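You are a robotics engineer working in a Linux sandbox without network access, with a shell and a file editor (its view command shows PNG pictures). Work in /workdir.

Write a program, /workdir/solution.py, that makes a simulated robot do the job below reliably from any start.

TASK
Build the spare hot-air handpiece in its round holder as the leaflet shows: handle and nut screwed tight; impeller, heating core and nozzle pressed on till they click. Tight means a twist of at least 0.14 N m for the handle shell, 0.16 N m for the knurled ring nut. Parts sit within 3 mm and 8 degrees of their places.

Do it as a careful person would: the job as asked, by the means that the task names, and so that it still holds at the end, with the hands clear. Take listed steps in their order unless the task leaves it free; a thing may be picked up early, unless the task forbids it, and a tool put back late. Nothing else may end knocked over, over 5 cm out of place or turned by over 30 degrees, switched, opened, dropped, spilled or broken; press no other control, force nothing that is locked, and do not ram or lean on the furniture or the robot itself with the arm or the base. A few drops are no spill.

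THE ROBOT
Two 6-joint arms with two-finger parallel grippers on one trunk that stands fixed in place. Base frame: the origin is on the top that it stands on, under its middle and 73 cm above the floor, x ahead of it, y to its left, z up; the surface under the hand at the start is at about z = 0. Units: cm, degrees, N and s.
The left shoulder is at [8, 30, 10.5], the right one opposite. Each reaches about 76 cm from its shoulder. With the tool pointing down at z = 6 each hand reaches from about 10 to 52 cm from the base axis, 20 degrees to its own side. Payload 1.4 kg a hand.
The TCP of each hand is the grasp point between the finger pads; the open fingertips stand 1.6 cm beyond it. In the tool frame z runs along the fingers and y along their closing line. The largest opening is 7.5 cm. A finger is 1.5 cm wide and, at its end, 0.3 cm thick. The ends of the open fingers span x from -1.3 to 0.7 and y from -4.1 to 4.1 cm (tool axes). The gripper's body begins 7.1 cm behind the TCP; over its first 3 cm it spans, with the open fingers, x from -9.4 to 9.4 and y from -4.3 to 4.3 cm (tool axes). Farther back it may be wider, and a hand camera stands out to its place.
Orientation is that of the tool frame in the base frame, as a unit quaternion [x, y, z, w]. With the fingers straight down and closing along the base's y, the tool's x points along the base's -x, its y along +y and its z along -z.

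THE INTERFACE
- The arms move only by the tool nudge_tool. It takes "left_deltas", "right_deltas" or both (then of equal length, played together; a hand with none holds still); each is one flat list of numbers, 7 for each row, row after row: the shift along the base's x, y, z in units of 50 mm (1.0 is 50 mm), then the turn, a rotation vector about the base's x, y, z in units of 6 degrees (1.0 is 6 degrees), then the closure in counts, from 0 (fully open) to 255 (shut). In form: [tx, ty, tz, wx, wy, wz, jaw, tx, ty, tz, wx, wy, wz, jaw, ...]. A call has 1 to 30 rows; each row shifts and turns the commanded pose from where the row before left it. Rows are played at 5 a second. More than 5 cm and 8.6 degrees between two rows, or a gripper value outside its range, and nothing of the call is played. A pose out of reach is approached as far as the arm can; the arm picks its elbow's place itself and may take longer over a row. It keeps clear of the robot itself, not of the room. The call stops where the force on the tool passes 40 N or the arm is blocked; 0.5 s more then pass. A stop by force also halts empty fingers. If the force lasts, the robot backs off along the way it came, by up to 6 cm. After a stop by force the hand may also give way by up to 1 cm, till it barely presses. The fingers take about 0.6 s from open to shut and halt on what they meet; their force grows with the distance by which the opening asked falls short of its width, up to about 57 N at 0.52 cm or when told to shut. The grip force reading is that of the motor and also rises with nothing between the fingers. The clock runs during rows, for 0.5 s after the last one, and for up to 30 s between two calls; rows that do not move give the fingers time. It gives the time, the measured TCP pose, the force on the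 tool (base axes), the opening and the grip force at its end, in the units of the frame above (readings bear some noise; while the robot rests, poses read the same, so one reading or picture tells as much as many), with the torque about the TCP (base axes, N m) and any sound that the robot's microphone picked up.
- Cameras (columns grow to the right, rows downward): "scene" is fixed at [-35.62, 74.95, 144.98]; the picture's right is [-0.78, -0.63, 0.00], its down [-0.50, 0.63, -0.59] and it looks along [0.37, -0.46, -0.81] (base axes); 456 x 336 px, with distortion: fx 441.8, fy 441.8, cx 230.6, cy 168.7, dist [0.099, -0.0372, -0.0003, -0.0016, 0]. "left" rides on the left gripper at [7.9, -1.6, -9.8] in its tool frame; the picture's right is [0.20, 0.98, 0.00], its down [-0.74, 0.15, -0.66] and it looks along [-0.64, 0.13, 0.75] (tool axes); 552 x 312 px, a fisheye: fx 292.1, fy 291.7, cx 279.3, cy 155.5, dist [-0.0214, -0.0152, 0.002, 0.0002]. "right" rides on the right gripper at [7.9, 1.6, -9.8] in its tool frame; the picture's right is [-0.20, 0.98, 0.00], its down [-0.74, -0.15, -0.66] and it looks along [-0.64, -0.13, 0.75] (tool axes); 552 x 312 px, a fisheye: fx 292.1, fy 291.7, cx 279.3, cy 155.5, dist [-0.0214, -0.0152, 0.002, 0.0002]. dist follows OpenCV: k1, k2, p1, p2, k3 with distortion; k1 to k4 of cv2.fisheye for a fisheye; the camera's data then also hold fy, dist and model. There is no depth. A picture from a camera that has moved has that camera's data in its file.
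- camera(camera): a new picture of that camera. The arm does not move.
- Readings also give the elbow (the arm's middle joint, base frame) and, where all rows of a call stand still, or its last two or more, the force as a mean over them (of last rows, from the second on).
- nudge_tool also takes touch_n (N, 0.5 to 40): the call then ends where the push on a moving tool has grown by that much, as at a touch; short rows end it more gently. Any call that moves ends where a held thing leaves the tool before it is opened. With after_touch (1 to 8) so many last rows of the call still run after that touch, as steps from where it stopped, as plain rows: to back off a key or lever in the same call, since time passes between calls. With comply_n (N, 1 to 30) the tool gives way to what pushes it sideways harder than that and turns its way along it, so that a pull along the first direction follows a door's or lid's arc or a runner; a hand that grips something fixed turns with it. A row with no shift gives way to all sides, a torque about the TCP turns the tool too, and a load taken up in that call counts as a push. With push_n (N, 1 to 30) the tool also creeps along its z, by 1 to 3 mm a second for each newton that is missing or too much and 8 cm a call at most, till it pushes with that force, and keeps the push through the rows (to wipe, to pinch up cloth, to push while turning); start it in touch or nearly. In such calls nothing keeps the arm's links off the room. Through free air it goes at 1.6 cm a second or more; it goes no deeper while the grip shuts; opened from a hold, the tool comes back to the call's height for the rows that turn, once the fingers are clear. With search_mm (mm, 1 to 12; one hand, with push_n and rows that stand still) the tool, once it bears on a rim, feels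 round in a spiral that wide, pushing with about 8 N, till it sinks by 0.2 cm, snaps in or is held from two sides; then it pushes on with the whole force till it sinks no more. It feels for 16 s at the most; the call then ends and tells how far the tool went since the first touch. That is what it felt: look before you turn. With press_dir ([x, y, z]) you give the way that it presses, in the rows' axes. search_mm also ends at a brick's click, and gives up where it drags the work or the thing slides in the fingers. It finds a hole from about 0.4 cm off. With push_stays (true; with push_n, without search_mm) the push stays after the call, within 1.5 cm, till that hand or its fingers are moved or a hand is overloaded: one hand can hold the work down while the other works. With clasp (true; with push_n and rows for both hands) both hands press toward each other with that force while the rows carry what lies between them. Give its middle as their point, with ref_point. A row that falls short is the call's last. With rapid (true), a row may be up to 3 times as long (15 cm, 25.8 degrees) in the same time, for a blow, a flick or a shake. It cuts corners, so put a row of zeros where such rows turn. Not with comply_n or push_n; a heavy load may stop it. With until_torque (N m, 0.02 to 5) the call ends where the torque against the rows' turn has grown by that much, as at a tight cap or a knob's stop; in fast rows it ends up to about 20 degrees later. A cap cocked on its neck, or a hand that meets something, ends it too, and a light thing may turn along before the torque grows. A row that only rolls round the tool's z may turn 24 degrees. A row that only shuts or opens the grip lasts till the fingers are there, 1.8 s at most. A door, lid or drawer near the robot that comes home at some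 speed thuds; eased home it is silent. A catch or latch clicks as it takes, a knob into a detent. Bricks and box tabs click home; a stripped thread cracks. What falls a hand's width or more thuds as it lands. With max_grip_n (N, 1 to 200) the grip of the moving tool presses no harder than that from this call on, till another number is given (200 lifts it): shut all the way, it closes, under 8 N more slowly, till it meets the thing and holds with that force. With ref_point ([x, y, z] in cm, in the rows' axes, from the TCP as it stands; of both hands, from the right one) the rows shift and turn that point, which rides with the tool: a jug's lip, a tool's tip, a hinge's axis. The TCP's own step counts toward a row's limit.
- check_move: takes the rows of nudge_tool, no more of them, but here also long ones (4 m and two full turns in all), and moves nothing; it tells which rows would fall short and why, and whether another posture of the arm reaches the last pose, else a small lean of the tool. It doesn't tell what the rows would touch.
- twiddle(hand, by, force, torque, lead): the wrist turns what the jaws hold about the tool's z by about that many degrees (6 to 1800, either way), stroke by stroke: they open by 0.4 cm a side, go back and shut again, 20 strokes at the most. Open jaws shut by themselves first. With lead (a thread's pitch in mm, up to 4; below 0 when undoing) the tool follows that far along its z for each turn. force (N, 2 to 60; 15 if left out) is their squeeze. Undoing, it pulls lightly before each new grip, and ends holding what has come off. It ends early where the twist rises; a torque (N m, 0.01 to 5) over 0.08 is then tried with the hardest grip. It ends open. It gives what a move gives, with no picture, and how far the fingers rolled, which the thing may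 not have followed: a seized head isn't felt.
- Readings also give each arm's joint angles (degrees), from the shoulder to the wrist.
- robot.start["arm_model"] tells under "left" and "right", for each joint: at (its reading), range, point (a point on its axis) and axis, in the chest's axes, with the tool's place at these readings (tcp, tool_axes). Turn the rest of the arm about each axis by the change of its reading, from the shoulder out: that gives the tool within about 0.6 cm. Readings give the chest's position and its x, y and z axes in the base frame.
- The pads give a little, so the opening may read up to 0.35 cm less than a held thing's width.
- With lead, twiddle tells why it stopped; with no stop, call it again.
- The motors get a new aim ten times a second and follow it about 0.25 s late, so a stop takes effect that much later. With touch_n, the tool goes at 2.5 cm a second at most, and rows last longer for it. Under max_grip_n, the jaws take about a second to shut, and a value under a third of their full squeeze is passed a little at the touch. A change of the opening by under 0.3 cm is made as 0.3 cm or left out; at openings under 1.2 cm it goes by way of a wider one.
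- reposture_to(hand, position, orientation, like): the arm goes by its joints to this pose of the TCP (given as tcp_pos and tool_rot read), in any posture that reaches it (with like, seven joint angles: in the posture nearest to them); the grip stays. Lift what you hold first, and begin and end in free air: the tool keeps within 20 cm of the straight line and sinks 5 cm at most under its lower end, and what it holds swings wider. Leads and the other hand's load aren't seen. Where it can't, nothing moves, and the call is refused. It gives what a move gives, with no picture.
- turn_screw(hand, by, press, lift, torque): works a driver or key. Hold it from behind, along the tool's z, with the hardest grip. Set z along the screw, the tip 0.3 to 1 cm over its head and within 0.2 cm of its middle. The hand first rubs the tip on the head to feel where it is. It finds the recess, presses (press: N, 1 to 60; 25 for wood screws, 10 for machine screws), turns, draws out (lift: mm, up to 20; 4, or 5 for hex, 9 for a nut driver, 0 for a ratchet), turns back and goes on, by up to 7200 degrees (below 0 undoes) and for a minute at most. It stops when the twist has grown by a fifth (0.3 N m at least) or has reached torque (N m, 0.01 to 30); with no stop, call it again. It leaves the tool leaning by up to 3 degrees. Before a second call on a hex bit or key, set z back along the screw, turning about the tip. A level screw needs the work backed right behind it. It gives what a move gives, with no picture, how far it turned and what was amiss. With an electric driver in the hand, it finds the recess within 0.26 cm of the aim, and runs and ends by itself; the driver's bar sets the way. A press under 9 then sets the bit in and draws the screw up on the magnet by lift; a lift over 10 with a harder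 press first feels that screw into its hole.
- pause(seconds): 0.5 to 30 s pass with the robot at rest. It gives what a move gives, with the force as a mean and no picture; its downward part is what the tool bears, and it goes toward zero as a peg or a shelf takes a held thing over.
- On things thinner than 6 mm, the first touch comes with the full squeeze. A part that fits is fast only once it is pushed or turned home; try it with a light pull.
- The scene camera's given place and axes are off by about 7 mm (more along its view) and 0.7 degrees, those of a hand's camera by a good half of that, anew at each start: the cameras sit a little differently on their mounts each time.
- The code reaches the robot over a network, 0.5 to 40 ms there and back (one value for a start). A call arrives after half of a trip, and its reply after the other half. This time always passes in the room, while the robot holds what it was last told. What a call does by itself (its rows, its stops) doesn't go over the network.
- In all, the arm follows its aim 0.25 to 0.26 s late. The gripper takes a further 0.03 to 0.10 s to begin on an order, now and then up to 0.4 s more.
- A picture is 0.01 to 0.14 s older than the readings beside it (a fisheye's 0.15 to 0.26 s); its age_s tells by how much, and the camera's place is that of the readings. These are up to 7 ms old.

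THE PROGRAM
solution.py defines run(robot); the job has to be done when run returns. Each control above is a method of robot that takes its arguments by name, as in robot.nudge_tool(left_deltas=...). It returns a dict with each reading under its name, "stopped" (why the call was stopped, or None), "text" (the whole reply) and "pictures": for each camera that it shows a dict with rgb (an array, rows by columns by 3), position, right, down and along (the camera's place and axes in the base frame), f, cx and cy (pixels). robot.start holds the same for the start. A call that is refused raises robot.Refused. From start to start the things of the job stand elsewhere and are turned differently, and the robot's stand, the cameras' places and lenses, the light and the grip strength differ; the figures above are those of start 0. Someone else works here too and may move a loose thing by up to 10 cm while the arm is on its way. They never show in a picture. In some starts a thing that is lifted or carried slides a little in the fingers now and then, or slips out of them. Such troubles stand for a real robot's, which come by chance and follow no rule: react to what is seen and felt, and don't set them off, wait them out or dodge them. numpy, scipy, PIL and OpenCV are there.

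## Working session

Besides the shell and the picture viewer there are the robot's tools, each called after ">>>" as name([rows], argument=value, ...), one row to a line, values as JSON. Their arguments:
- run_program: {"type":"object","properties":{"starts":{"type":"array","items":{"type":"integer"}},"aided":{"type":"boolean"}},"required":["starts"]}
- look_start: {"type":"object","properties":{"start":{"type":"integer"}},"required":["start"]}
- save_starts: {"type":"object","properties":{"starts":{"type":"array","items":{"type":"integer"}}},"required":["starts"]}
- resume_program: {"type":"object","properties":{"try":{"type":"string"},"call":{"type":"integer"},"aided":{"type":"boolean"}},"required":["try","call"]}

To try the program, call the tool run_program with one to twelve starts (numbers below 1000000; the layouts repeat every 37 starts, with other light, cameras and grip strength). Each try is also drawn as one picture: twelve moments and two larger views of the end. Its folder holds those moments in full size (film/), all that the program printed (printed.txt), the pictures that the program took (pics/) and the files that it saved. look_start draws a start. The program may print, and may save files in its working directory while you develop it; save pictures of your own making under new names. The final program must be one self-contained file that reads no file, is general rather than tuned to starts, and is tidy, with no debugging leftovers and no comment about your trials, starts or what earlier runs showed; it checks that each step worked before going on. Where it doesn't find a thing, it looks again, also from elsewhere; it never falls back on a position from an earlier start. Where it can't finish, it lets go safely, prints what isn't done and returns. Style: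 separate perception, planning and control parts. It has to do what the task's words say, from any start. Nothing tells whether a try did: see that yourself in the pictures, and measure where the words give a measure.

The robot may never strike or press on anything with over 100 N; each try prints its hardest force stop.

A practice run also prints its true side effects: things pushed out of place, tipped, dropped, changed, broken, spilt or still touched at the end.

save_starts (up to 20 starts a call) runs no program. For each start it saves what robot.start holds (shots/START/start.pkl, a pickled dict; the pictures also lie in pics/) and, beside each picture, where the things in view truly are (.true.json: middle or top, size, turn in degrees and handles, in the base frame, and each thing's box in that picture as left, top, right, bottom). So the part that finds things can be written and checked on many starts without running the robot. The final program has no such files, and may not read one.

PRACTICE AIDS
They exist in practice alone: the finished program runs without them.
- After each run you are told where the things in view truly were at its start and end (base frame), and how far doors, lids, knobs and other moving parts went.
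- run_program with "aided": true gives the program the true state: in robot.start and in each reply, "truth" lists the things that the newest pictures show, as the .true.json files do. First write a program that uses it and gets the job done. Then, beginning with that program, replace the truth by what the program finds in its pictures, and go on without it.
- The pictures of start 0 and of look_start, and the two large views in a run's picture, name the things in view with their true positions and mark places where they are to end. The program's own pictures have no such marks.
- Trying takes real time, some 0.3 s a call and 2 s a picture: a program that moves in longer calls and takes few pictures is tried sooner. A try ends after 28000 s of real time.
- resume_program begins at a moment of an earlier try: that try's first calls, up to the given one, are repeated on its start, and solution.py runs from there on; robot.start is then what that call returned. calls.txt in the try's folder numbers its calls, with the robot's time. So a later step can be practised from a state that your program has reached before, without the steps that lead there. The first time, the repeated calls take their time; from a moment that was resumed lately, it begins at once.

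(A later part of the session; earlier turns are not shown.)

```bash
cd /workdir && sed -n 270,372p src/d_planning.py; grep -n "" runs/035_start16/log.txt | cut -c1-230 | sed -n 1,140p | grep -v stroke | tail -90
```

```text
        tools = skewed(body.pose @ make_pose(rotation=about(2, roll)) @ SPINS @ grips_of(name)[0][:, None], skew)
        costs.append(extra + bench_costs(world, calibration, name, tools, gap, mask & (np.min(costs or [np.inf], 0) > extra + 2)))
        ways.append((skew, roll, gap))
    return np.min(costs, 0), np.array(ways)[np.argmin(costs, 0)]


def rest_pose(world, step):
    return shifted(world.built["holder"].pose, step.rest * EZ)


def release_heights(step):
    """How far above its rest a part may be let go, to slide down the rest of its guide by itself."""
    depth = step.mouth - step.rest
    return [0] + [height for height in (0.3, 0.6, 1.0, 1.5, 2.5, 3.5) if height < min(0.7 * depth, depth - 0.6)]


def is_deep(step, height):
    """Whether a part at this height is so far on its guide that pulling it back could lift the guide."""
    return height < step.mouth - 0.9


def stays_put(step):
    """Whether a part stays straight on its guide when it is let go before it is home."""
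    return step.mouth - step.rest > 0.5 or step.finish == "screw"


def place_costs(world, calibration, step, mask):
    """For each grip and spin, the cost of putting the part on the stack, and how far above its rest it is let go."""
    width, gap = width_of(step.name), open_gap(step.name, RELEASE_ROOM)
    tools = rest_pose(world, step) @ SPINS @ grips_of(step.name)[0][:, None]
    regrip = pressing = np.zeros(tools.shape[:2])
    if step.finish == "click":
        regrip = regrip + (REGRIP_COST if stays_put(step) else np.inf)
        pressing = np.minimum(press_cost(calibration, tools), regrip)
    above = shifted(tools, (world.top + HOVER - step.rest) * EZ)
    base = path_cost(world, calibration, mask & np.isfinite(pressing), [(above, width), (shifted(above, 0.7 * EZ), None)],
                     without=[step.name])
    best, early = np.full(base.shape, np.inf), np.zeros(base.shape)
    for height in release_heights(step):
        low, extra = shifted(tools, height * EZ), 2.5 * height + (regrip if height else pressing)
        stations = [(low, width), (shifted(low, -0.25 * EZ), gap), (backed_off(low, 2), gap), (backed_off(low, BACK_OFF), gap),
                    (shifted(low, (above - low)[..., :3, 3] / 2), width)]
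        cost = extra + np.maximum(base, path_cost(world, calibration, best > base + extra, stations, without=[step.name]))
        early, best = np.where(cost < best, height, early), np.minimum(cost, best)
    return best, early


def release_height(world, calibration, step, tool, planned):
    """Where to let go of a part, from the tool pose that would hold it at its rest as it now sits in the hand; or None."""
    skin = hand_skin(calibration.side, round(open_gap(step.name, RELEASE_ROOM), 1))
    for height in release_heights(step):
        tools = shifted(tool, np.linspace(height, step.mouth + 0.6 - step.rest, 4)[:, None] * EZ)
        clear = skin.room(world, tools, 0, skin.needs, [step.name]) >= 0.3 * skin.needs
        if height >= planned and clear.all() and calibration.chain.room(calibration.solve(tools)).min() > DEG:
            return height
    return None


def free_spots(world, name, count=4):
    """Places on the bench near the holder where there is room to set a part down."""
    holder = world.built["holder"].foot
    grid = holder + box_corners(np.arange(-19, 12, 2), np.arange(-26, 27, 2), [0])
    room = [np.hypot(*(grid - body.middle)[:, :2].T) - body.shape.reach for body in world.bodies if body.name != name]
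    room = np.min(room + [block.distance(grid + h * EZ) - 1 for block in world.fixtures for h in (2, 10)], 0)
    worth = np.minimum(room, 9) - 0.12 * np.linalg.norm(grid - holder * (0.9, 0.5, 0), axis=1)
    worth[room < SHAPES[name].reach + 1] = -np.inf
    spots = []
    while len(spots) < count and np.isfinite(worth.max()):
        spots.append(grid[worth.argmax()])
        worth[np.linalg.norm(grid - spots[-1], axis=1) < 10] = -np.inf
    return spots


class Relay:
    """A part set down on a free spot, standing or lying, so that it can be taken again with another grip or hand."""

    def __init__(self, world, calibrations, name, spot, lying):
        grips, index = grips_of(name)[0], np.arange(len(SPINS))
        self.columns = (index[:, None] * (not lying) + index) % len(SPINS)
        settled = [resting(name, lying_tilt(name)) @ SPINS[roll] for roll in (0, 12)] if lying else [np.eye(4)]
        leaning = [resting(name, lean * DEG) for lean in (10, -10, 20, -20, 30, -30)] if name == "nozzle" and not lying else []
        self.poses, self.costs = {}, {}
        for move, choices in (("take", settled), ("put", settled + leaning)):
            steepness = np.minimum(-(np.array(choices) @ grips[:, None])[..., 2, 2], 0.75)
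            self.poses[move] = make_pose(spot) @ SPINS @ np.array(choices)[steepness.argmax(1), None]
            self.costs[move] = self.costs["take"] if move == "put" and not leaning else {
                side: bench_costs(world, calibration, name, self.poses[move] @ grips[:, None], open_gap(name))
                for side, calibration in calibrations.items()}

    def pose(self, grip, spin, end):
        return self.poses["put"][grip, self.columns[spin, end]]

    def by_heading(self, move, side):
        """Costs by grip, by the grip's spin on the part, and by the part's heading on the spot."""
        return self.costs[move][side][:, self.columns]

    def onward(self, ahead):
        """From what lies ahead of each grip and spin once the part is taken again, the same for setting it down here."""
        taken = np.min([(self.by_heading("take", side) + costs[..., None]).min((0, 1)) for side, costs in ahead.items()], 0)
        return {side: self.by_heading("put", side) + taken + RELAY_COST for side in ahead}


class Transfers:
42:240 t=314 w=395 PLAN impeller cost 9.3 left early 0.0 skew 0 from [13. 20.  1.] tool [-0.17  0.04 -0.98] -> [ 0.17 -0.   -0.99] to [ 27. -11.   5.]
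43:243 t=321 w=397 take impeller z 0.01 tilt 0.0/0 err [-11.9  -1.3   0.1] moved [-0.9  2.8  0.  -0.  -0.   0. ] worth 0.74
44:254 t=332 w=401 gripped 3.78 3.92 [-0.6 -1.3  0.1 -0.4  0.5  0.5]
45:259 t=343 w=408 slid [ 0.7 -0.  -0.8  0.2  0.1  0. ]
46:259 t=343 w=408 measure impeller z 7.36 tilt 0.8/1 err [-10.8  -2.9   0.6] | rel [6.  1.4] sup [0.68 0.79 0.64 0.49] play [0.3 0.4]
47:269 t=349 w=412 slid [-0.   0.1  0.4 -0.2  0.9 -0.1]
48:269 t=349 w=412 measure impeller z 6.55 tilt 0.7/1 err [-11.1  -3.   -0.5] | rel [-0.1  0.4] sup [ 0.67 -1.    0.72  0.55] play [0.2 0.2]
49:281 t=360 w=418    down 5.54 [-0.24  0.22] 2.35 [-0.6 -0.3  3.7]
50:285 t=362 w=420 slid [ 0.3 -0.  -0.3 -0.1  0.3 -0. ]
51:285 t=362 w=420 measure impeller z 5.99 tilt 0.5/0 err [-10.5  -4.2  -0.1] | rel [-0.2  0.5] sup [ 0.69 -1.    0.76  0.57] play [0.2 0.2]
52:295 t=370 w=425    down 5.60 [-0.06  0.22] 1.82 [ 0.4 -0.9  2.6]
53:298 t=373 w=427    press [-0.5  1.  -0.9  0.1  0.1  0.1] 2.77 [ 0.  -0.4  2.8]
54:299 t=375 w=428    press [-1.4  0.6 -1.8  0.   0.4  0.1] 5.54 [ 0.3 -2.1  5.7]
55:300 t=376 w=429    press [-1.8  1.  -2.6  0.1  0.5  0. ] 8.34 [ 0.1 -1.3  7.5]
56:301 t=377 w=430    press [-2.1  0.6 -3.1  0.2  0.7  0.1] 11.21 [-0.3 -0.2 12. ]
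57:302 t=379 w=431    press [-2.7  0.9 -3.7  0.5  0.7  0. ] 14.07 [ 0.8 -1.3 14.4]
58:303 t=380 w=432    press [-2.8  1.1 -4.5  0.5  0.8  0. ] 16.85 [ 0.5  0.1 16.8]
59:   [call 304 t=381] {}  | heard: snap
60:304 t=381 w=432    press [-3.1  1.5 -6.1  0.4  0.8 -0.2] 19.42 [ 0.1  0.1 20. ]
61:309 t=386 w=436 HEIGHT impeller z 5.27 tilt 0.7/0 err [-10.8  -3.6  -0.3] | rel [-0.2 -0.5] sup [ 0.55  0.7   0.71 -1.  ] play [0.1 0.3] exp 5.30 worth 0.61
62:309 t=386 w=436 done impeller
63:309 t=386 w=447 ASIDE nozzle 8.55
64:313 t=402 w=451 take nozzle z 1.88 tilt 114.5/115 err [-10.8  -3.7   0.1] moved [ 1.4  0.2  0.  -0.6 -0.1 -1.2] worth 0.54
65:322 t=412 w=457 gripped 2.98 3.12 [ 0.7 -0.1  0.2  0.1 -0.  -0.2]
66:325 t=416 w=460 slid [-0.4 -0.1 -1.2  0.1  1.9  0.1]
67:328 t=418 TRUTH-MOVED nozzle [12.9, -9.2, 1.3] -> [12.5, -8.9, 1.1] tilt 117 115 last seen call 327
68:329 t=421 w=465 PLAN handle cost 0.4 left early 0.0 skew 0 from [10.  6.  2.] tool [-0.06  0.11 -0.99] -> [ 0.5  -0.87 -0.  ] to [ 27. -11.   4.]
69:333 t=430 w=468 take handle z 3.14 tilt 97.2/98 err [-8.5  0.3  0.2] moved [ 3.   2.5  0.2  0.1  0.1 -0.3] worth 0.57
70:339 t=438 w=471 gripped 3.25 3.40 [-0.3  0.4 -0.6  0.2  0.1  0.3]
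71:344 t=446 w=476 slid [ 9.6 -0.2 -5.  -0.   1.4 -0.1]
72:344 t=446 w=476 measure handle z 6.86 tilt 2.5/2 err [-5.5  2.1 -4. ] | rel [ 4.4 -6.5] sup [ 0.34 -1.    0.48  0.59] play [0.2 0.2]
73:354 t=453 w=481 slid [-0.9  0.4  0.5  0.   0.4  0.2]
74:354 t=453 w=481 measure handle z 6.42 tilt 1.4/2 err [-6.6  0.4 -3.3] | rel [-2.8  3.8] sup [ 0.37 -1.    0.56  0.55] play [0.4 0.1]
75:363 t=462 w=486    down 5.88 [0.05 2.34] 2.50 [-0.7  0.8  8. ]
76:369 t=466 w=490 slid [-0.1  0.7  2.7  0.  -1.   0.4]
77:369 t=466 w=490 measure handle z 5.20 tilt 2.1/2 err [-7.6 -0.2 -3.5] | rel [ 1.3 -5.6] sup [ 0.35 -1.    0.65  0.53] play [0.4 0.1]
78:378 t=475 w=496    down 5.02 [-1.2   2.44] 2.55 [0.3 0.6 2.9]
79:389 t=482 w=502 slid [ 0.6 -0.3 -2.3  0.   0.5 -0.2]
80:389 t=482 w=502 measure handle z 5.48 tilt 0.9/1 err [-6.   0.3 -2.7] | rel [ 1.6 -3. ] sup [ 0.39 -1.    0.56  0.56] play [0.3 0.1]
81:403 t=494 w=509    down 4.97 [-1.58  2.58] 2.55 [-0.8  1.6  2.1]
82:408 t=497 w=512 slid [ 0.1 -0.  -1.2  0.   0.5 -0. ]
83:408 t=497 w=512 measure handle z 5.73 tilt 0.9/1 err [-7.3 -0.4 -3.2] | rel [-0.2 -0.4] sup [ 0.4  -1.    0.58  0.52] play [0.2 0.2]
84:417 t=506 w=518    down 4.94 [-1.59  2.12] 2.72 [-0.5  0.3  3.7]
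85:428 t=513 w=524 slid [ 0.  -0.1 -1.3 -0.   0.6 -0.1]
86:428 t=513 w=524 measure handle z 5.41 tilt 0.9/1 err [-7.3  0.  -3.4] | rel [ 2.  -2.8] sup [ 0.37 -1.    0.61  0.51] play [0.2 0.2]
87:443 t=527 w=532    down 4.92 [-0.86  1.3 ] 2.93 [0.7 0.1 3.3]
88:448 t=529 w=536 slid [ 0.1 -0.1 -1.9 -0.   0.8 -0.1]
89:448 t=529 w=536 measure handle z 5.51 tilt 1.3/2 err [-7.6 -0.1 -3.4] | rel [ 2.7 -0.8] sup [ 0.36 -1.    0.6   0.5 ] play [0.1 0.1]
90:462 t=542 w=542    down 4.94 [-0.67  1.95] 2.89 [-0.3  0.4  2.1]
91:467 t=545 w=546 slid [ 0.1 -0.2 -0.6 -0.   0.2 -0.1]
92:467 t=545 w=546 measure handle z 5.52 tilt 0.6/1 err [-6.6 -0.2 -3.3] | rel [ 0.3 -2. ] sup [ 0.37 -1.    0.6   0.5 ] play [0.1 0.1]
93:479 t=556 w=554    down 4.96 [-0.67  2.23] 2.88 [0.2 1.2 3.3]
94:490 t=563 w=560 slid [ 0.1 -0.1 -1.  -0.   0.5 -0.1]
95:490 t=563 w=560 measure handle z 5.50 tilt 0.6/1 err [-6.6  0.9 -3.5] | rel [ 2.  -1.2] sup [ 0.35 -1.    0.58  0.52] play [0.2 0.2]
96:505 t=576 w=569    down 4.94 [-1.55  2.19] 2.79 [0.5 1.6 2. ]
97:514 t=583 w=573 SETBACK the handle does not slide home @ ['put_on', 'slide_on', 'lower']
98:518 t=592 w=579 slid [-2.8 -0.7  2.1 -0.  -0.8 -0.4]
99:529 t=602 w=586 PLAN handle cost 2.3 left early 0.0 skew 0 from [12.  8.  2.] tool [-0.07  0.12 -0.99] -> [-0.01 -1.   -0.  ] to [ 27. -11.   4.]
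100:532 t=607 w=588 take handle z 3.27 tilt 97.8/98 err [-8.3  0.5  0.8] moved [ 0.3 -0.5  0.   0.   0.  -0.1] worth 0.53
101:537 t=614 w=590 gripped 3.25 3.40 [-0.2  0.6 -1.1 -0.   0.2  0.1]
102:542 t=622 w=596 slid [10.4  0.5 -0.8 -0.   0.8  0.2]
103:542 t=622 w=596 measure handle z 6.93 tilt 1.6/2 err [-7.3 -2.9 -3.2] | rel [-2.3 -3.7] sup [ 0.27 -1.    0.71  0.51] play [0.3 0.6]
104:551 t=628 w=600 slid [ 0.5 -0.4  0.  -0.  -0.4 -0.2]
105:551 t=628 w=600 measure handle z 5.41 tilt 0.5/2 err [-7.1 -3.2 -3.4] | rel [0.7 0.7] sup [ 0.34 -1.    0.65  0.41] play [0.3 0.7]
106:564 t=639 w=606    down 4.90 [-2.22  1.97] 2.62 [-0.6  0.8  1.8]
107:571 t=643 w=609 slid [-0.2 -0.2 -0.5 -0.   0.1 -0.1]
108:571 t=643 w=609 measure handle z 5.88 tilt 0.3/1 err [-8.6 -2.7 -2.7] | rel [ 1.3 -0.5] sup [ 0.4  -1.    0.68  0.44] play [0.3 0.7]
109:583 t=654 w=614    down 4.32 [-0.74 -0.17] 2.36 [-0.2  0.6  0. ]
110:588 t=658 w=616 HEIGHT handle z 4.14 tilt 0.4/0 err [-10.8  -3.   -2.1] | rel [-0.2  0.2] sup [ 0.35 -1.    0.68  0.56] play [0.2 0.3] exp 4.35 worth 0.55
111:595 t=674 w=623 HEIGHT handle z 4.23 tilt 0.2/0 err [-11.1  -3.4  -1.2] | rel [0.3 0.4] sup [0.55 0.53 0.65 0.54 0.65 0.91] play [0.4 0.3 0.5] exp 4.35 worth 0.60
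112:595 t=674 w=624 STROKES 2.95 right 9 [-0.09  0.33 -0.94]
113:598 t=680 w=626 take handle z 4.23 tilt 0.1/0 err [-11.1  -3.3  -1.2] moved [0. 0. 0. 0. 0. 0.] worth 0.00
121:   [call 653 t=788] {'until_torque': 0.25} STOP | stopped in row 11 (right hand): the torque grew by the amount asked; the commanded pose is now the measured one
123:   [call 660 t=797] {'until_torque': 0.25} STOP | stopped in row 5 (right hand): the torque grew by the amount asked; the commanded pose is now the measured one
125:   [call 664 t=805] {}  | left hand out of reach, approached as far as the arm can: row 14 (row 14: the arm would meet the robot's body; short by 1.9 cm and 4.0 degrees)
126:   [call 665 t=806] {}  | left hand out of reach, approached as far as the arm can: row 1 (row 1: the arm would meet the robot's body; short by 1.1 cm and 1.0 degrees)
127:   [call 666 t=808] {}  | left hand out of reach, approached as far as the arm can: row 6 (row 6: the arm would meet the robot's body; short by 3.4 cm and 1.0 degrees)
128:   [call 667 t=809] {}  | left hand out of reach, approached as far as the arm can: row 2 (row 2: the arm would meet the robot's body; short by 1.4 cm and 2.0 degrees)
129:670 t=811 w=681 HEIGHT handle z 3.53 tilt 0.5/0 err [-11.1  -3.5  -3.2] | rel [0.1 0. ] sup [0.36 0.52 0.52 0.82] play [0.9 0.3] exp 3.85 worth 0.42
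130:677 t=829 w=689 HEIGHT handle z 3.71 tilt 0.0/0 err [-10.9  -3.5  -1.4] | rel [0.  0.5] sup [0.5  0.35 0.59 0.32 0.63 0.03] play [0.3 0.4 0.4] exp 3.85 worth 0.56
131:677 t=829 w=689 done handle
132:677 t=829 w=690 PLAN sleeve cost 0.6 left early 0.0 skew 0 from [37. 15.  3.] tool [ 0.56 -0.32 -0.76] -> [ 0.32 -0.56 -0.77] to [ 27. -11.   8.]
133:682 t=841 w=694 take sleeve z 0.01 tilt 0.2/0 err [-9.  -1.9  0.1] moved [ 0.4  1.2 -0.   0.   0.   0. ] worth 0.60
134:692 t=852 w=697 gripped 4.22 4.24 [ 0.2 -0.2  0.4  0.2 -0.2  0.1]
135:697 t=859 w=702 slid [ 0.2  0.  -3.5  0.2  1.2 -0.2]
136:697 t=859 w=702 measure sleeve z 18.58 tilt 1.0/1 err [-9.4 -2.9  1.8] | rel [ 6.3 -5.2] sup [0.51 0.5  0.75 0.53] play [0.5 0.5]
137:707 t=865 w=706 slid [-0.5  0.1  1.1  0.   0.  -0. ]
138:707 t=865 w=706 measure sleeve z 16.34 tilt 0.3/1 err [-9.5 -3.6  1.4] | rel [-1.5  0.4] sup [0.55 0.51 0.73 0.52] play [0.4 0.3]
139:724 t=883 w=715    down 8.58 [-2.25  4.09] 2.39 [-0.1  1.   6.1]
140:731 t=886 w=719 slid [ 1.   0.2 -1.1 -0.   2.3  0. ]
```

```bash
cd /workdir && grep -n "" runs/035_start16/log.txt | cut -c1-220 | sed -n 140,330p | grep -v "stroke\|slid" | head -130; ls runs/035_start16 | grep "^v" | tr '\n' ' ' | cut -c1-3000
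```

```text
141:731 t=886 w=719 measure sleeve z 9.04 tilt 2.9/2 err [-10.   -3.6   1.3] | rel [-0.1 -0.6] sup [0.54 0.32 0.73 0.4 ] play [0.7 0.3]
142:741 t=895 w=724    down 8.55 [-1.28  2.79] 1.78 [-1.   2.2  5.2]
143:746 t=899 w=726 HEIGHT sleeve z 8.55 tilt 0.4/0 err [-10.2  -3.7   1.5] | rel [-0.3 -0.1] sup [0.52 0.44 0.75 0.42] play [0.6 0.3] exp 8.42 worth 0.63
144:746 t=899 w=727 done sleeve
145:746 t=899 w=727 PLAN trim cost 3.4 left early 0.0 skew 0 from [35.  3.  1.] tool [ 0.36 -0.35 -0.86] -> [ 0.25 -0.43 -0.87] to [ 27. -11.  13.]
146:750 t=905 w=729 take trim z 0.00 tilt 0.2/0 err [-8.4 -1.5  0. ] moved [ 2.2  2.3  0.  -0.  -0.  -0. ] worth 0.47
147:758 t=914 w=731 gripped 4.34 4.40 [-0.4 -0.3 -0.6 -0.   0.  -0.2]
149:763 t=922 w=736 measure trim z 18.66 tilt 1.9/1 err [-8.9 -4.4  0.6] | rel [ 5.8 -2.4] sup [0.43 0.46 0.54 0.54] play [0.7 0.6]
151:776 t=930 w=741 measure trim z 16.00 tilt 1.2/2 err [-9.6 -3.4  0. ] | rel [ 0.7 -0.9] sup [0.35 0.4  0.57 0.54] play [0.7 0.5]
152:788 t=941 w=746    down 13.60 [-0.07 -0.38] 1.88 [ 1.7 -3.8  3.5]
154:793 t=944 w=749 measure trim z 14.30 tilt 3.1/1 err [-9.8 -3.7  0.9] | rel [-0.4 -0.1] sup [0.62 0.47 0.56 0.58] play [0.8 0.5]
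155:801 t=952 w=753    down 13.59 [-0.94  1.56] 2.42 [-1.3  1.5  3.7]
156:806 t=955 w=756 HEIGHT trim z 13.69 tilt 0.8/0 err [-10.9  -3.3   2.9] | rel [ 0.1 -0.1] sup [0.4  0.32 0.61 0.57] play [0.7 0.5] exp 13.42 worth 0.49
157:813 t=970 w=763 HEIGHT trim z 13.46 tilt 0.4/0 err [-10.8  -4.    0.6] | rel [-0.   0.1] sup [0.66 0.53 0.73 0.52 0.75 0.5 ] play [0.2 0.1 0.3] exp 13.42 worth 0.70
158:813 t=970 w=763 done trim
159:813 t=970 w=763 PLAN core cost 9.4 left early 0.0 skew 0 from [24.  6.  1.] tool [-0.06  0.02 -1.  ] -> [ 0.5  -0.87 -0.  ] to [ 27. -11.  16.]
160:817 t=979 w=766 take core z 1.03 tilt 93.2/94 err [-10.3  -1.   -0.5] moved [ 0.6  2.8 -0.2 -0.2 -0.4 -0.1] worth 0.70
161:830 t=991 w=769 gripped 1.30 1.40 [-0.1 -2.1  1.2 -0.2 -0.   0.1]
163:835 t=999 w=774 measure core z 17.90 tilt 1.6/1 err [-6.8 -1.1  1. ] | rel [1.4 0.4] sup [ 0.54 -1.    0.67  0.46] play [0.1 0.6]
165:846 t=1006 w=779 measure core z 17.28 tilt 0.7/1 err [-7.  -0.3  0.8] | rel [-1.   0.3] sup [ 0.52 -1.    0.63  0.46] play [0.1 0.5]
166:861 t=1019 w=786    down 16.97 [-0.77  1.48] 2.55 [ 0.8 -0.4  1.8]
168:868 t=1023 w=789 measure core z 17.37 tilt 0.5/1 err [-6.5 -0.6  0.7] | rel [1.1 0.3] sup [ 0.55 -1.    0.64  0.43] play [0.1 0.5]
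169:883 t=1036 w=796    down 16.96 [-0.41  1.85] 2.70 [-0.4 -0.2  2.9]
171:888 t=1039 w=799 measure core z 17.22 tilt 0.9/1 err [-7.1 -1.1  1.2] | rel [ 1.  -0.7] sup [ 0.5  -1.    0.64  0.45] play [0.2 0.5]
172:899 t=1049 w=805    down 16.94 [0.48 2.27] 2.70 [0.1 0.5 3.3]
174:905 t=1052 w=808 measure core z 17.33 tilt 2.4/1 err [-6.2 -0.3  0.3] | rel [-0.5 -1.4] sup [ 0.63 -1.    0.59  0.43] play [0.  0.5]
175:920 t=1065 w=815    down 16.97 [-0.5   0.59] 2.73 [ 0.9 -1.3  3.1]
177:925 t=1068 w=818 measure core z 17.30 tilt 0.6/1 err [-7.2 -1.4  1. ] | rel [ 1.9 -0.5] sup [ 0.59 -1.    0.59  0.44] play [0.  0.5]
178:936 t=1078 w=824    down 17.04 [-0.78  1.45] 2.75 [-0.6 -0.1  2.1]
180:942 t=1081 w=827 measure core z 17.66 tilt 0.7/1 err [-6.6  0.1  3.6] | rel [0.4 0.1] sup [ 0.61 -1.    0.43  0.44] play [0.2 0.5]
181:952 t=1090 w=832    down 16.92 [-0.58  1.71] 2.63 [-0.4  0.9  3.1]
183:958 t=1094 w=835 measure core z 17.58 tilt 1.9/1 err [-6.7 -1.2  0.8] | rel [-1.2 -0.6] sup [ 0.51 -1.    0.66  0.45] play [0.2 0.5]
184:973 t=1107 w=842    down 16.95 [-1.4  0.8] 2.68 [ 0.4 -1.1  1.6]
186:980 t=1111 w=846 measure core z 17.63 tilt 0.6/1 err [-6.3 -0.5  1.3] | rel [1.8 0.1] sup [ 0.49 -1.    0.64  0.46] play [0.1 0.5]
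187:995 t=1124 w=853    down 16.99 [-0.5   1.52] 2.56 [ 0.1 -1.   2.5]
190:1013 t=1141 TRUTH-MOVED core [39.1, 14.7, 3.3] -> [41.2, 13.6, 0.9] tilt 30 94 last seen call 1012
191:1014 t=1144 w=863 PLAN core cost 4.8 right early 0.0 skew 0 from [37. 16.  3.] tool [ 0.25  0.43 -0.87] -> [ 0.25  0.43 -0.87] to [ 27. -11.  16.]
192:1018 t=1152 w=867 take core z -0.00 tilt 0.0/94 err [-45.8  14.   23. ] moved [ 1.1 -5.2 -0.  -0.  -0.   0. ] worth -0.19
193:1018 t=1152 w=867 SETBACK a part is not where it was @ ['put_on', 'take']
194:1025 t=1168 w=873 found core z 1.14 tilt 93.5/94 err [-11.   -2.6   0.4] [40.1  13.34  0.94]
195:1025 t=1168 w=874 PLAN core cost 12.2 left early 0.0 skew 0 from [40. 13.  1.] tool [-0.05  0.03 -1.  ] -> [-0.01 -1.   -0.  ] to [ 27. -11.  16.]
196:1028 t=1172 w=876 take core z 1.12 tilt 93.2/94 err [-9.4 -1.4  0.5] moved [ 1.6  1.  -0.2 -0.2 -0.3  0.3] worth 0.67
197:1036 t=1181 w=879 gripped 1.30 1.40 [ 0.2 -0.6 -0.7 -0.2 -0.1 -0. ]
199:1041 t=1190 w=884 measure core z 18.31 tilt 1.1/0 err [-11.6  -3.8   2.1] | rel [-2.1 -3.3] sup [0.36 0.45 0.58 0.54] play [0.3 0.3]
201:1054 t=1198 w=890 measure core z 17.12 tilt 0.5/1 err [-11.3  -3.5   1.2] | rel [-0.1 -0.3] sup [0.57 0.54 0.64 0.53] play [0.2 0.2]
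202:1069 t=1211 w=898    down 16.43 [0.19 0.17] 2.74 [0.2 0.8 2.9]
204:1075 t=1215 w=903 measure core z 16.66 tilt 0.5/1 err [-11.6  -3.1   1.6] | rel [ 0.2 -0.5] sup [0.56 0.5  0.58 0.55] play [0.3 0.2]
205:1088 t=1226 w=912    down 16.40 [-0.84  0.3 ] 2.82 [-1.1  1.3  3.6]
207:1095 t=1230 w=917 measure core z 16.62 tilt 0.8/1 err [-11.4  -3.1   1.2] | rel [ 0.2 -0.4] sup [0.48 0.52 0.58 0.58] play [0.3 0.3]
208:1108 t=1241 w=926    down 16.45 [-0.4   0.79] 2.76 [-0.3  1.1  1.9]
210:1113 t=1243 w=929 measure core z 16.84 tilt 0.8/1 err [-11.2  -3.4   1.4] | rel [ 0.1 -0.2] sup [0.55 0.5  0.57 0.51] play [0.3 0.3]
211:1127 t=1255 w=937    down 16.39 [-0.15  0.74] 2.83 [-0.4  1.3  4.2]
213:1134 t=1259 w=942 measure core z 16.67 tilt 0.8/1 err [-11.3  -3.4   0.7] | rel [ 0.3 -0.8] sup [0.56 0.53 0.6  0.53] play [0.2 0.4]
214:1145 t=1269 w=948    down 17.02 [-0.9   0.48] 2.72 [-0.9  1.7  4. ]
216:1151 t=1272 w=953 measure core z 16.44 tilt 2.3/2 err [-11.2  -2.6   1.4] | rel [ 0.4 -0.4] sup [0.53 0.54 0.61 0.5 ] play [0.3 0.4]
217:1159 t=1280 w=960    down 17.07 [-0.45  1.01] 2.63 [-0.5  0.   3.1]
219:1166 t=1284 w=963 measure core z 17.42 tilt 0.2/1 err [-10.7  -2.6   1.2] | rel [-1.4 -1.5] sup [0.46 0.48 0.55 0.55] play [0.3 0.4]
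220:1172 t=1290 w=966    down 17.02 [-0.05  0.83] 2.52 [0.  1.1 2.7]
222:1177 t=1292 w=970 measure core z 17.21 tilt 0.1/1 err [-11.2  -3.4   1.1] | rel [1.5 0.2] sup [0.55 0.4  0.6  0.59] play [0.3 0.3]
223:1190 t=1303 w=975    down 17.12 [-0.22  0.4 ] 2.57 [-0.3  1.   3.8]
226:1203 t=1321 w=984 PLAN core cost 11.5 left early 0.0 skew 0 from [20.  7.  1.] tool [-0.03  0.05 -1.  ] -> [ 0.86 -0.5  -0.  ] to [ 27. -11.  16.]
227:1206 t=1323 w=985 take core z 1.07 tilt 93.4/94 err [-8.9 -1.4 -0.2] moved [-0.3 -1.5  0.1  0.1  0.  -0.2] worth 0.70
228:1212 t=1331 w=987 gripped 1.30 1.40 [-0.4 -0.2 -0.8 -0.  -0.1 -0.1]
230:1217 t=1339 w=992 measure core z 17.80 tilt 0.4/1 err [-8.6  0.9 -0. ] | rel [ 5.9 -1.2] sup [0.5  0.29 0.51 0.56] play [0.1 0.5]
232:1228 t=1346 w=996 measure core z 17.07 tilt 0.2/1 err [-7.9  1.9 -0.3] | rel [-0.2 -0. ] sup [0.51 0.31 0.59 0.55] play [0.2 0.1]
233:1233 t=1351 w=999    down 17.01 [0.05 1.48] 2.87 [-0.4  1.6  2.8]
235:1239 t=1354 w=1002 measure core z 17.14 tilt 1.8/1 err [-8.4  2.8 -1.6] | rel [ 1.2 -1.5] sup [0.49 0.37 0.47 0.58] play [0.1 0.1]
236:1252 t=1365 w=1008    down 16.92 [0.11 1.04] 2.64 [0.2 0.  2.6]
238:1257 t=1368 w=1010 measure core z 17.49 tilt 1.5/2 err [-7.9  1.5 -0.1] | rel [-1.   0.6] sup [0.39 0.31 0.58 0.54] play [0.1 0.1]
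239:1270 t=1379 w=1015    down 16.96 [-0.38  2.18] 2.79 [-0.5  1.1  3.1]
241:1275 t=1381 w=1018 measure core z 17.34 tilt 0.2/1 err [-8.6  1.6 -0.6] | rel [-0.5  1.3] sup [0.39 0.3  0.53 0.55] play [0.1 0.1]
242:1288 t=1393 w=1023    down 16.89 [-0.72  1.31] 2.66 [-0.9  0.9  2.9]
244:1297 t=1398 w=1027 measure core z 17.49 tilt 0.8/1 err [-8.4  1.2 -0.1] | rel [ 0.  -0.9] sup [0.41 0.28 0.6  0.53] play [0.2 0.1]
245:1306 t=1407 w=1031    down 16.95 [-0.43  1.34] 2.92 [0.  0.1 3.7]
247:1311 t=1410 w=1033 measure core z 17.37 tilt 0.5/1 err [-8.2  1.4 -0.3] | rel [0.7 0.8] sup [0.39 0.3  0.58 0.56] play [0.1 0.1]
248:1324 t=1421 w=1039    down 16.93 [0.05 0.44] 2.68 [ 0.3 -0.9  1.9]
250:1331 t=1425 w=1041 measure core z 17.31 tilt 0.1/1 err [-8.5  0.7  0.1] | rel [-0.3 -0.3] sup [0.42 0.3  0.61 0.56] play [0.2 0.1]
251:1344 t=1436 w=1047    down 16.95 [-0.64  1.28] 3.04 [-0.6  1.1  2.3]
253:1349 t=1438 w=1049 measure core z 17.39 tilt 0.3/1 err [-8.6  1.1 -0.1] | rel [ 0.4 -1. ] sup [0.4  0.3  0.59 0.55] play [0.2 0.1]
254:1361 t=1448 w=1054    down 16.95 [-0.28  1.09] 2.70 [-0.3  0.6  2.5]
256:1365 t=1452 w=1055 SETBACK there is no place for the core @ ['recover', 'free_hand']
257:1366 t=1452 w=1056 SETBACK there is no place for the core @ ['recover', 'free_hand']
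258:1367 t=1453 w=1056 SETBACK there is no place for the core @ ['recover', 'free_hand']
259:1368 t=1454 w=1056 SETBACK there is no place for the core @ ['recover', 'free_hand']
260:1369 t=1455 w=1056 SETBACK there is no place for the core @ ['recover', 'free_hand']
261:END ['trim'] 7 t=1462 w=1060
v0078_take_drum.jpg v0093_meas_drum.jpg v0108_meas_drum.jpg v0120_HEIG_drum.jpg v0124_take_motor.jpg v0140_meas_motor.jpg v0148_meas_motor.jpg v0159_HEIG_motor.jpg v0163_take_damper.jpg v0173_meas_damper.jpg v0182_meas_damper.jpg v0199_HEIG_damper.jpg v0203_take_impeller.jpg v0216_found_impeller.jpg v0220_take_impeller.jpg v0240_found_impeller.jpg v0243_take_impeller.jpg v0259_meas_impeller.jpg v0269_meas_impeller.jpg v0285_meas_impeller.jpg v0309_HEIG_impeller.jpg v0313_take_nozzle.jpg v0333_take_handle.jpg v0344_meas_handle.jpg v0354_meas_handle.jpg v0369_meas_handle.jpg v0389_meas_handle.jpg v0408_meas_handle.jpg v0428_meas_handle.jpg v0448_meas_handle.jpg v0467_meas_handle.jpg v0490_meas_handle.jpg v0532_take_handle.jpg v0542_meas_handle.jpg v0551_meas_handle.jpg v0571_meas_handle.jpg v0588_HEIG_handle.jpg v0595_HEIG_handle.jpg v0598_take_handle.jpg v0670_HEIG_handle.jpg v0677_HEIG_handle.jpg v0682_take_sleeve.jpg v0697_meas_sleeve.jpg v0707_meas_sleeve.jpg v0731_meas_sleeve.jpg v0746_HEIG_sleeve.jpg v0750_take_trim.jpg v0763_meas_trim.jpg v0776_meas_trim.jpg v0793_meas_trim.jpg v0806_HEIG_trim.jpg v0813_HEIG_trim.jpg v0817_take_core.jpg v0835_meas_core.jpg v0846_meas_core.jpg v0868_meas_core.jpg v0888_meas_core.jpg v0905_meas_core.jpg v0925_meas_core.jpg v0942_meas_core.jpg v0958_meas_core.jpg v0980_meas_core.jpg v1018_take_core.jpg v1025_found_core.jpg v1028_take_core.jpg v1041_meas_core.jpg v1054_meas_core.jpg v1075_meas_core.jpg v1095_meas_core.jpg v1113_meas_core.jpg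 v1134_meas_core.jpg v1151_meas_core.jpg v1166_meas_core.jpg v1177_meas_core.jpg v1206_take_core.jpg v1217_meas_core.jpg v1228_meas_core.jpg v1239_meas_core.jpg v1257_meas_core.jpg v1275_meas_core.jpg v1297_meas_core.jpg v1311_meas_core.jpg v1331_meas_core.jpg v1349_meas_core.jpg 
```

```bash
cd /workdir/runs/035_start16 && python -c "
import cv2,numpy as np
cv2.imwrite('/tmp/a.png',np.vstack([cv2.imread(f) for f in ['v0428_meas_handle.jpg','v0888_meas_core.jpg','v1095_meas_core.jpg','v1297_meas_core.jpg']]))"; head -42 log.txt | cut -c1-260
```

```text
74 t=91 w=275 survey holder [ 26.9  -11.38  -0.01] missing [] furniture 8
    insulator z -0.01 tilt 0.0/0 err [-10.3  -3.4  -0.1] | impeller z 0.00 tilt 0.0/0 err [-10.1  -2.5   0. ] | guard z -0.01 tilt 0.0/0 err [-11.1  -4.6  -0.1] | mica z 0.01 tilt 0.0/0 err [-11.9  -3.6   0.1] | trim z 0.00 tilt 0.1/0 err [-10.6  -3.8   0. ] |
74 t=91 w=285 PLAN drum cost 2.3 right early 0.6 skew 0 from [ 21. -31.   2.] tool [-0.  0. -1.] -> [-0.  0. -1.] to [ 27. -11.   1.]
78 t=130 w=293 take drum z 0.01 tilt 0.1/0 err [-11.6  -4.8   0.1] yaw 0 moved [ 0.2 -0.6  0.   0.   0.  -0.1] worth 0.62
88 t=140 w=297 gripped 5.24 5.28 [-1.8  1.   0.1 -0.   0.1  0.2]
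93 t=148 w=308 slid [ 0.  -0.2 -1.2  0.3 -0.1 -0. ]
93 t=148 w=308 measure drum z 4.41 tilt 0.3/1 err [-10.7  -3.8   1.1] yaw -0 | rel [2.6 0. ] sup [0.54 0.72 0.54 0.41] play [0.1 0.5]
108 t=158 w=317 slid [-0.4 -0.1  1.2  0.3  1.7 -0.1]
108 t=158 w=317 measure drum z 3.05 tilt 1.6/1 err [-10.1  -3.4  -0.5] yaw 0 | rel [-1.4 -0.3] sup [0.46 0.74 0.41 0.36] play [0.3 0.5]
115 t=165 w=321    down 1.26 [-0.5  -0.44] 1.53 [-1.3 -1.2 -0.3]
120 t=169 w=323 HEIGHT drum z 0.73 tilt 0.1/0 err [-10.5  -4.   -0.7] yaw 0 | rel [-0.6  0.3] sup [0.44 0.39 0.54 0.73] play [0.3 0.2] exp 0.80 worth 0.43
120 t=169 w=323 done drum
120 t=169 w=324 PLAN motor cost 3.8 right early 0.3 skew 0 from [ 31. -26.   3.] tool [-0. -0. -1.] -> [-0.  0. -1.] to [ 27. -11.   1.]
124 t=178 w=327 take motor z 0.01 tilt 0.1/0 err [-10.4  -5.3   0.1] moved [ 0.5 -1.4  0.   0.   0.  -0. ] worth 0.58
135 t=189 w=330 gripped 2.29 2.40 [-0.9  0.2  0.2 -0.   0.1 -0.2]
140 t=196 w=336 slid [-0.2 -0.1 -1.4  0.3 -0.7  0. ]
140 t=196 w=336 measure motor z 6.18 tilt 1.3/1 err [-11.3  -3.7   0.8] | rel [-0.8  1.4] sup [0.57 0.6  0.66 0.52] play [0.1 0.6]
148 t=201 w=340 slid [-0.6 -0.3  1.   0.2  0.2  0. ]
148 t=201 w=340 measure motor z 2.48 tilt 0.4/1 err [-11.1  -3.8  -0.2] | rel [-0.4 -0.1] sup [0.58 0.52 0.54 0.5 ] play [0.1 0.6]
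154 t=207 w=343    down 1.51 [0.28 0.43] 2.82 [ 0.1 -1.  -1. ]
159 t=210 w=345 HEIGHT motor z 1.06 tilt 0.4/0 err [-10.   -3.3  -1.4] | rel [-0.1  0. ] sup [0.55 0.52 0.62 0.55] play [0.6 0.2] exp 1.20 worth 0.53
159 t=210 w=345 done motor
159 t=210 w=347 PLAN damper cost 4.6 right early 1.5 skew 0 from [17. -8.  1.] tool [ 0.  0. -1.] -> [-0.  0. -1.] to [ 27. -11.   2.]
163 t=218 w=349 take damper z 0.01 tilt 0.1/0 err [-10.7  -3.3   0.1] moved [ 0.3 -0.1  0.   0.  -0.   0. ] worth 0.62
168 t=225 w=352 gripped 4.09 4.20 [ 0.3 -0.3 -1.5 -0.1 -0.1 -0.1]
173 t=232 w=358 slid [-0.1 -0.3 -0.3  0.1  0.1 -0. ]
173 t=232 w=358 measure damper z 7.71 tilt 0.6/0 err [-11.1  -3.9   0.1] | rel [ 3.5 -2.3] sup [0.56 0.46 0.66 0.47] play [0.2 0.8]
182 t=238 w=362 slid [-0.3 -0.2  0.7  0.2  0.3 -0. ]
182 t=238 w=362 measure damper z 5.37 tilt 0.5/0 err [-11.2  -3.7  -1.3] | rel [-0.2  0.4] sup [0.48 0.28 0.71 0.  ] play [0.1 0.5]
194 t=248 w=367    down 3.62 [-0.2   0.67] 0.38 [0.6 1.3 1.5]
199 t=252 w=370 HEIGHT damper z 2.13 tilt 0.4/0 err [-11.1  -3.4  -0.7] | rel [-0.2  0.1] sup [0.58 0.44 0.43 0.58] play [0.4 0.1] exp 2.20 worth 0.48
199 t=252 w=370 done damper
199 t=252 w=370 PLAN impeller cost 6.1 right early 0.0 skew 0 from [13. 20.  1.] tool [-0.15  0.09 -0.98] -> [ 0.12 -0.12 -0.99] to [ 27. -11.   5.]
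203 t=260 w=373 take impeller z 0.00 tilt 0.0/0 err [-9.8 -3.5  0. ] moved [ 0.3 -1.   0.  -0.  -0.  -0. ] worth 0.82
   [call 207 t=265] {}  | right hand out of reach, approached as far as the arm can: row 1 (row 1: the arm would meet the other arm; short by 0.4 cm and 0.0 degrees)
207 t=265 w=374 SETBACK the right hand's fingers met something @ ['put_on', 'take', 'close_in']
216 t=279 w=382 found impeller z 0.00 tilt 0.0/0 err [-11.4  -3.9   0. ] [12.86 19.71  0.7 ]
216 t=279 w=382 PLAN impeller cost 7.5 right early 0.0 skew 0 from [13. 20.  1.] tool [-0.43  0.25 -0.87] -> [-0.25  0.43 -0.87] to [ 27. -11.   5.]
220 t=290 w=385 take impeller z 0.00 tilt 0.0/0 err [-11.6  -1.7   0. ] moved [-0.1  2.1  0.   0.   0.  -0. ] worth 0.71
231 t=300 w=388 SETBACK the right hand's fingers met something @ ['put_on', 'take', 'close_in']
240 t=314 w=395 found impeller z 0.01 tilt 0.0/0 err [-10.9  -4.1   0.1] [12.91 19.69  0.71]
240 t=314 w=395 PLAN impeller cost 9.3 left early 0.0 skew 0 from [13. 20.  1.] tool [-0.17  0.04 -0.98] -> [ 0.17 -0.   -0.99] to [ 27. -11.   5.]
```

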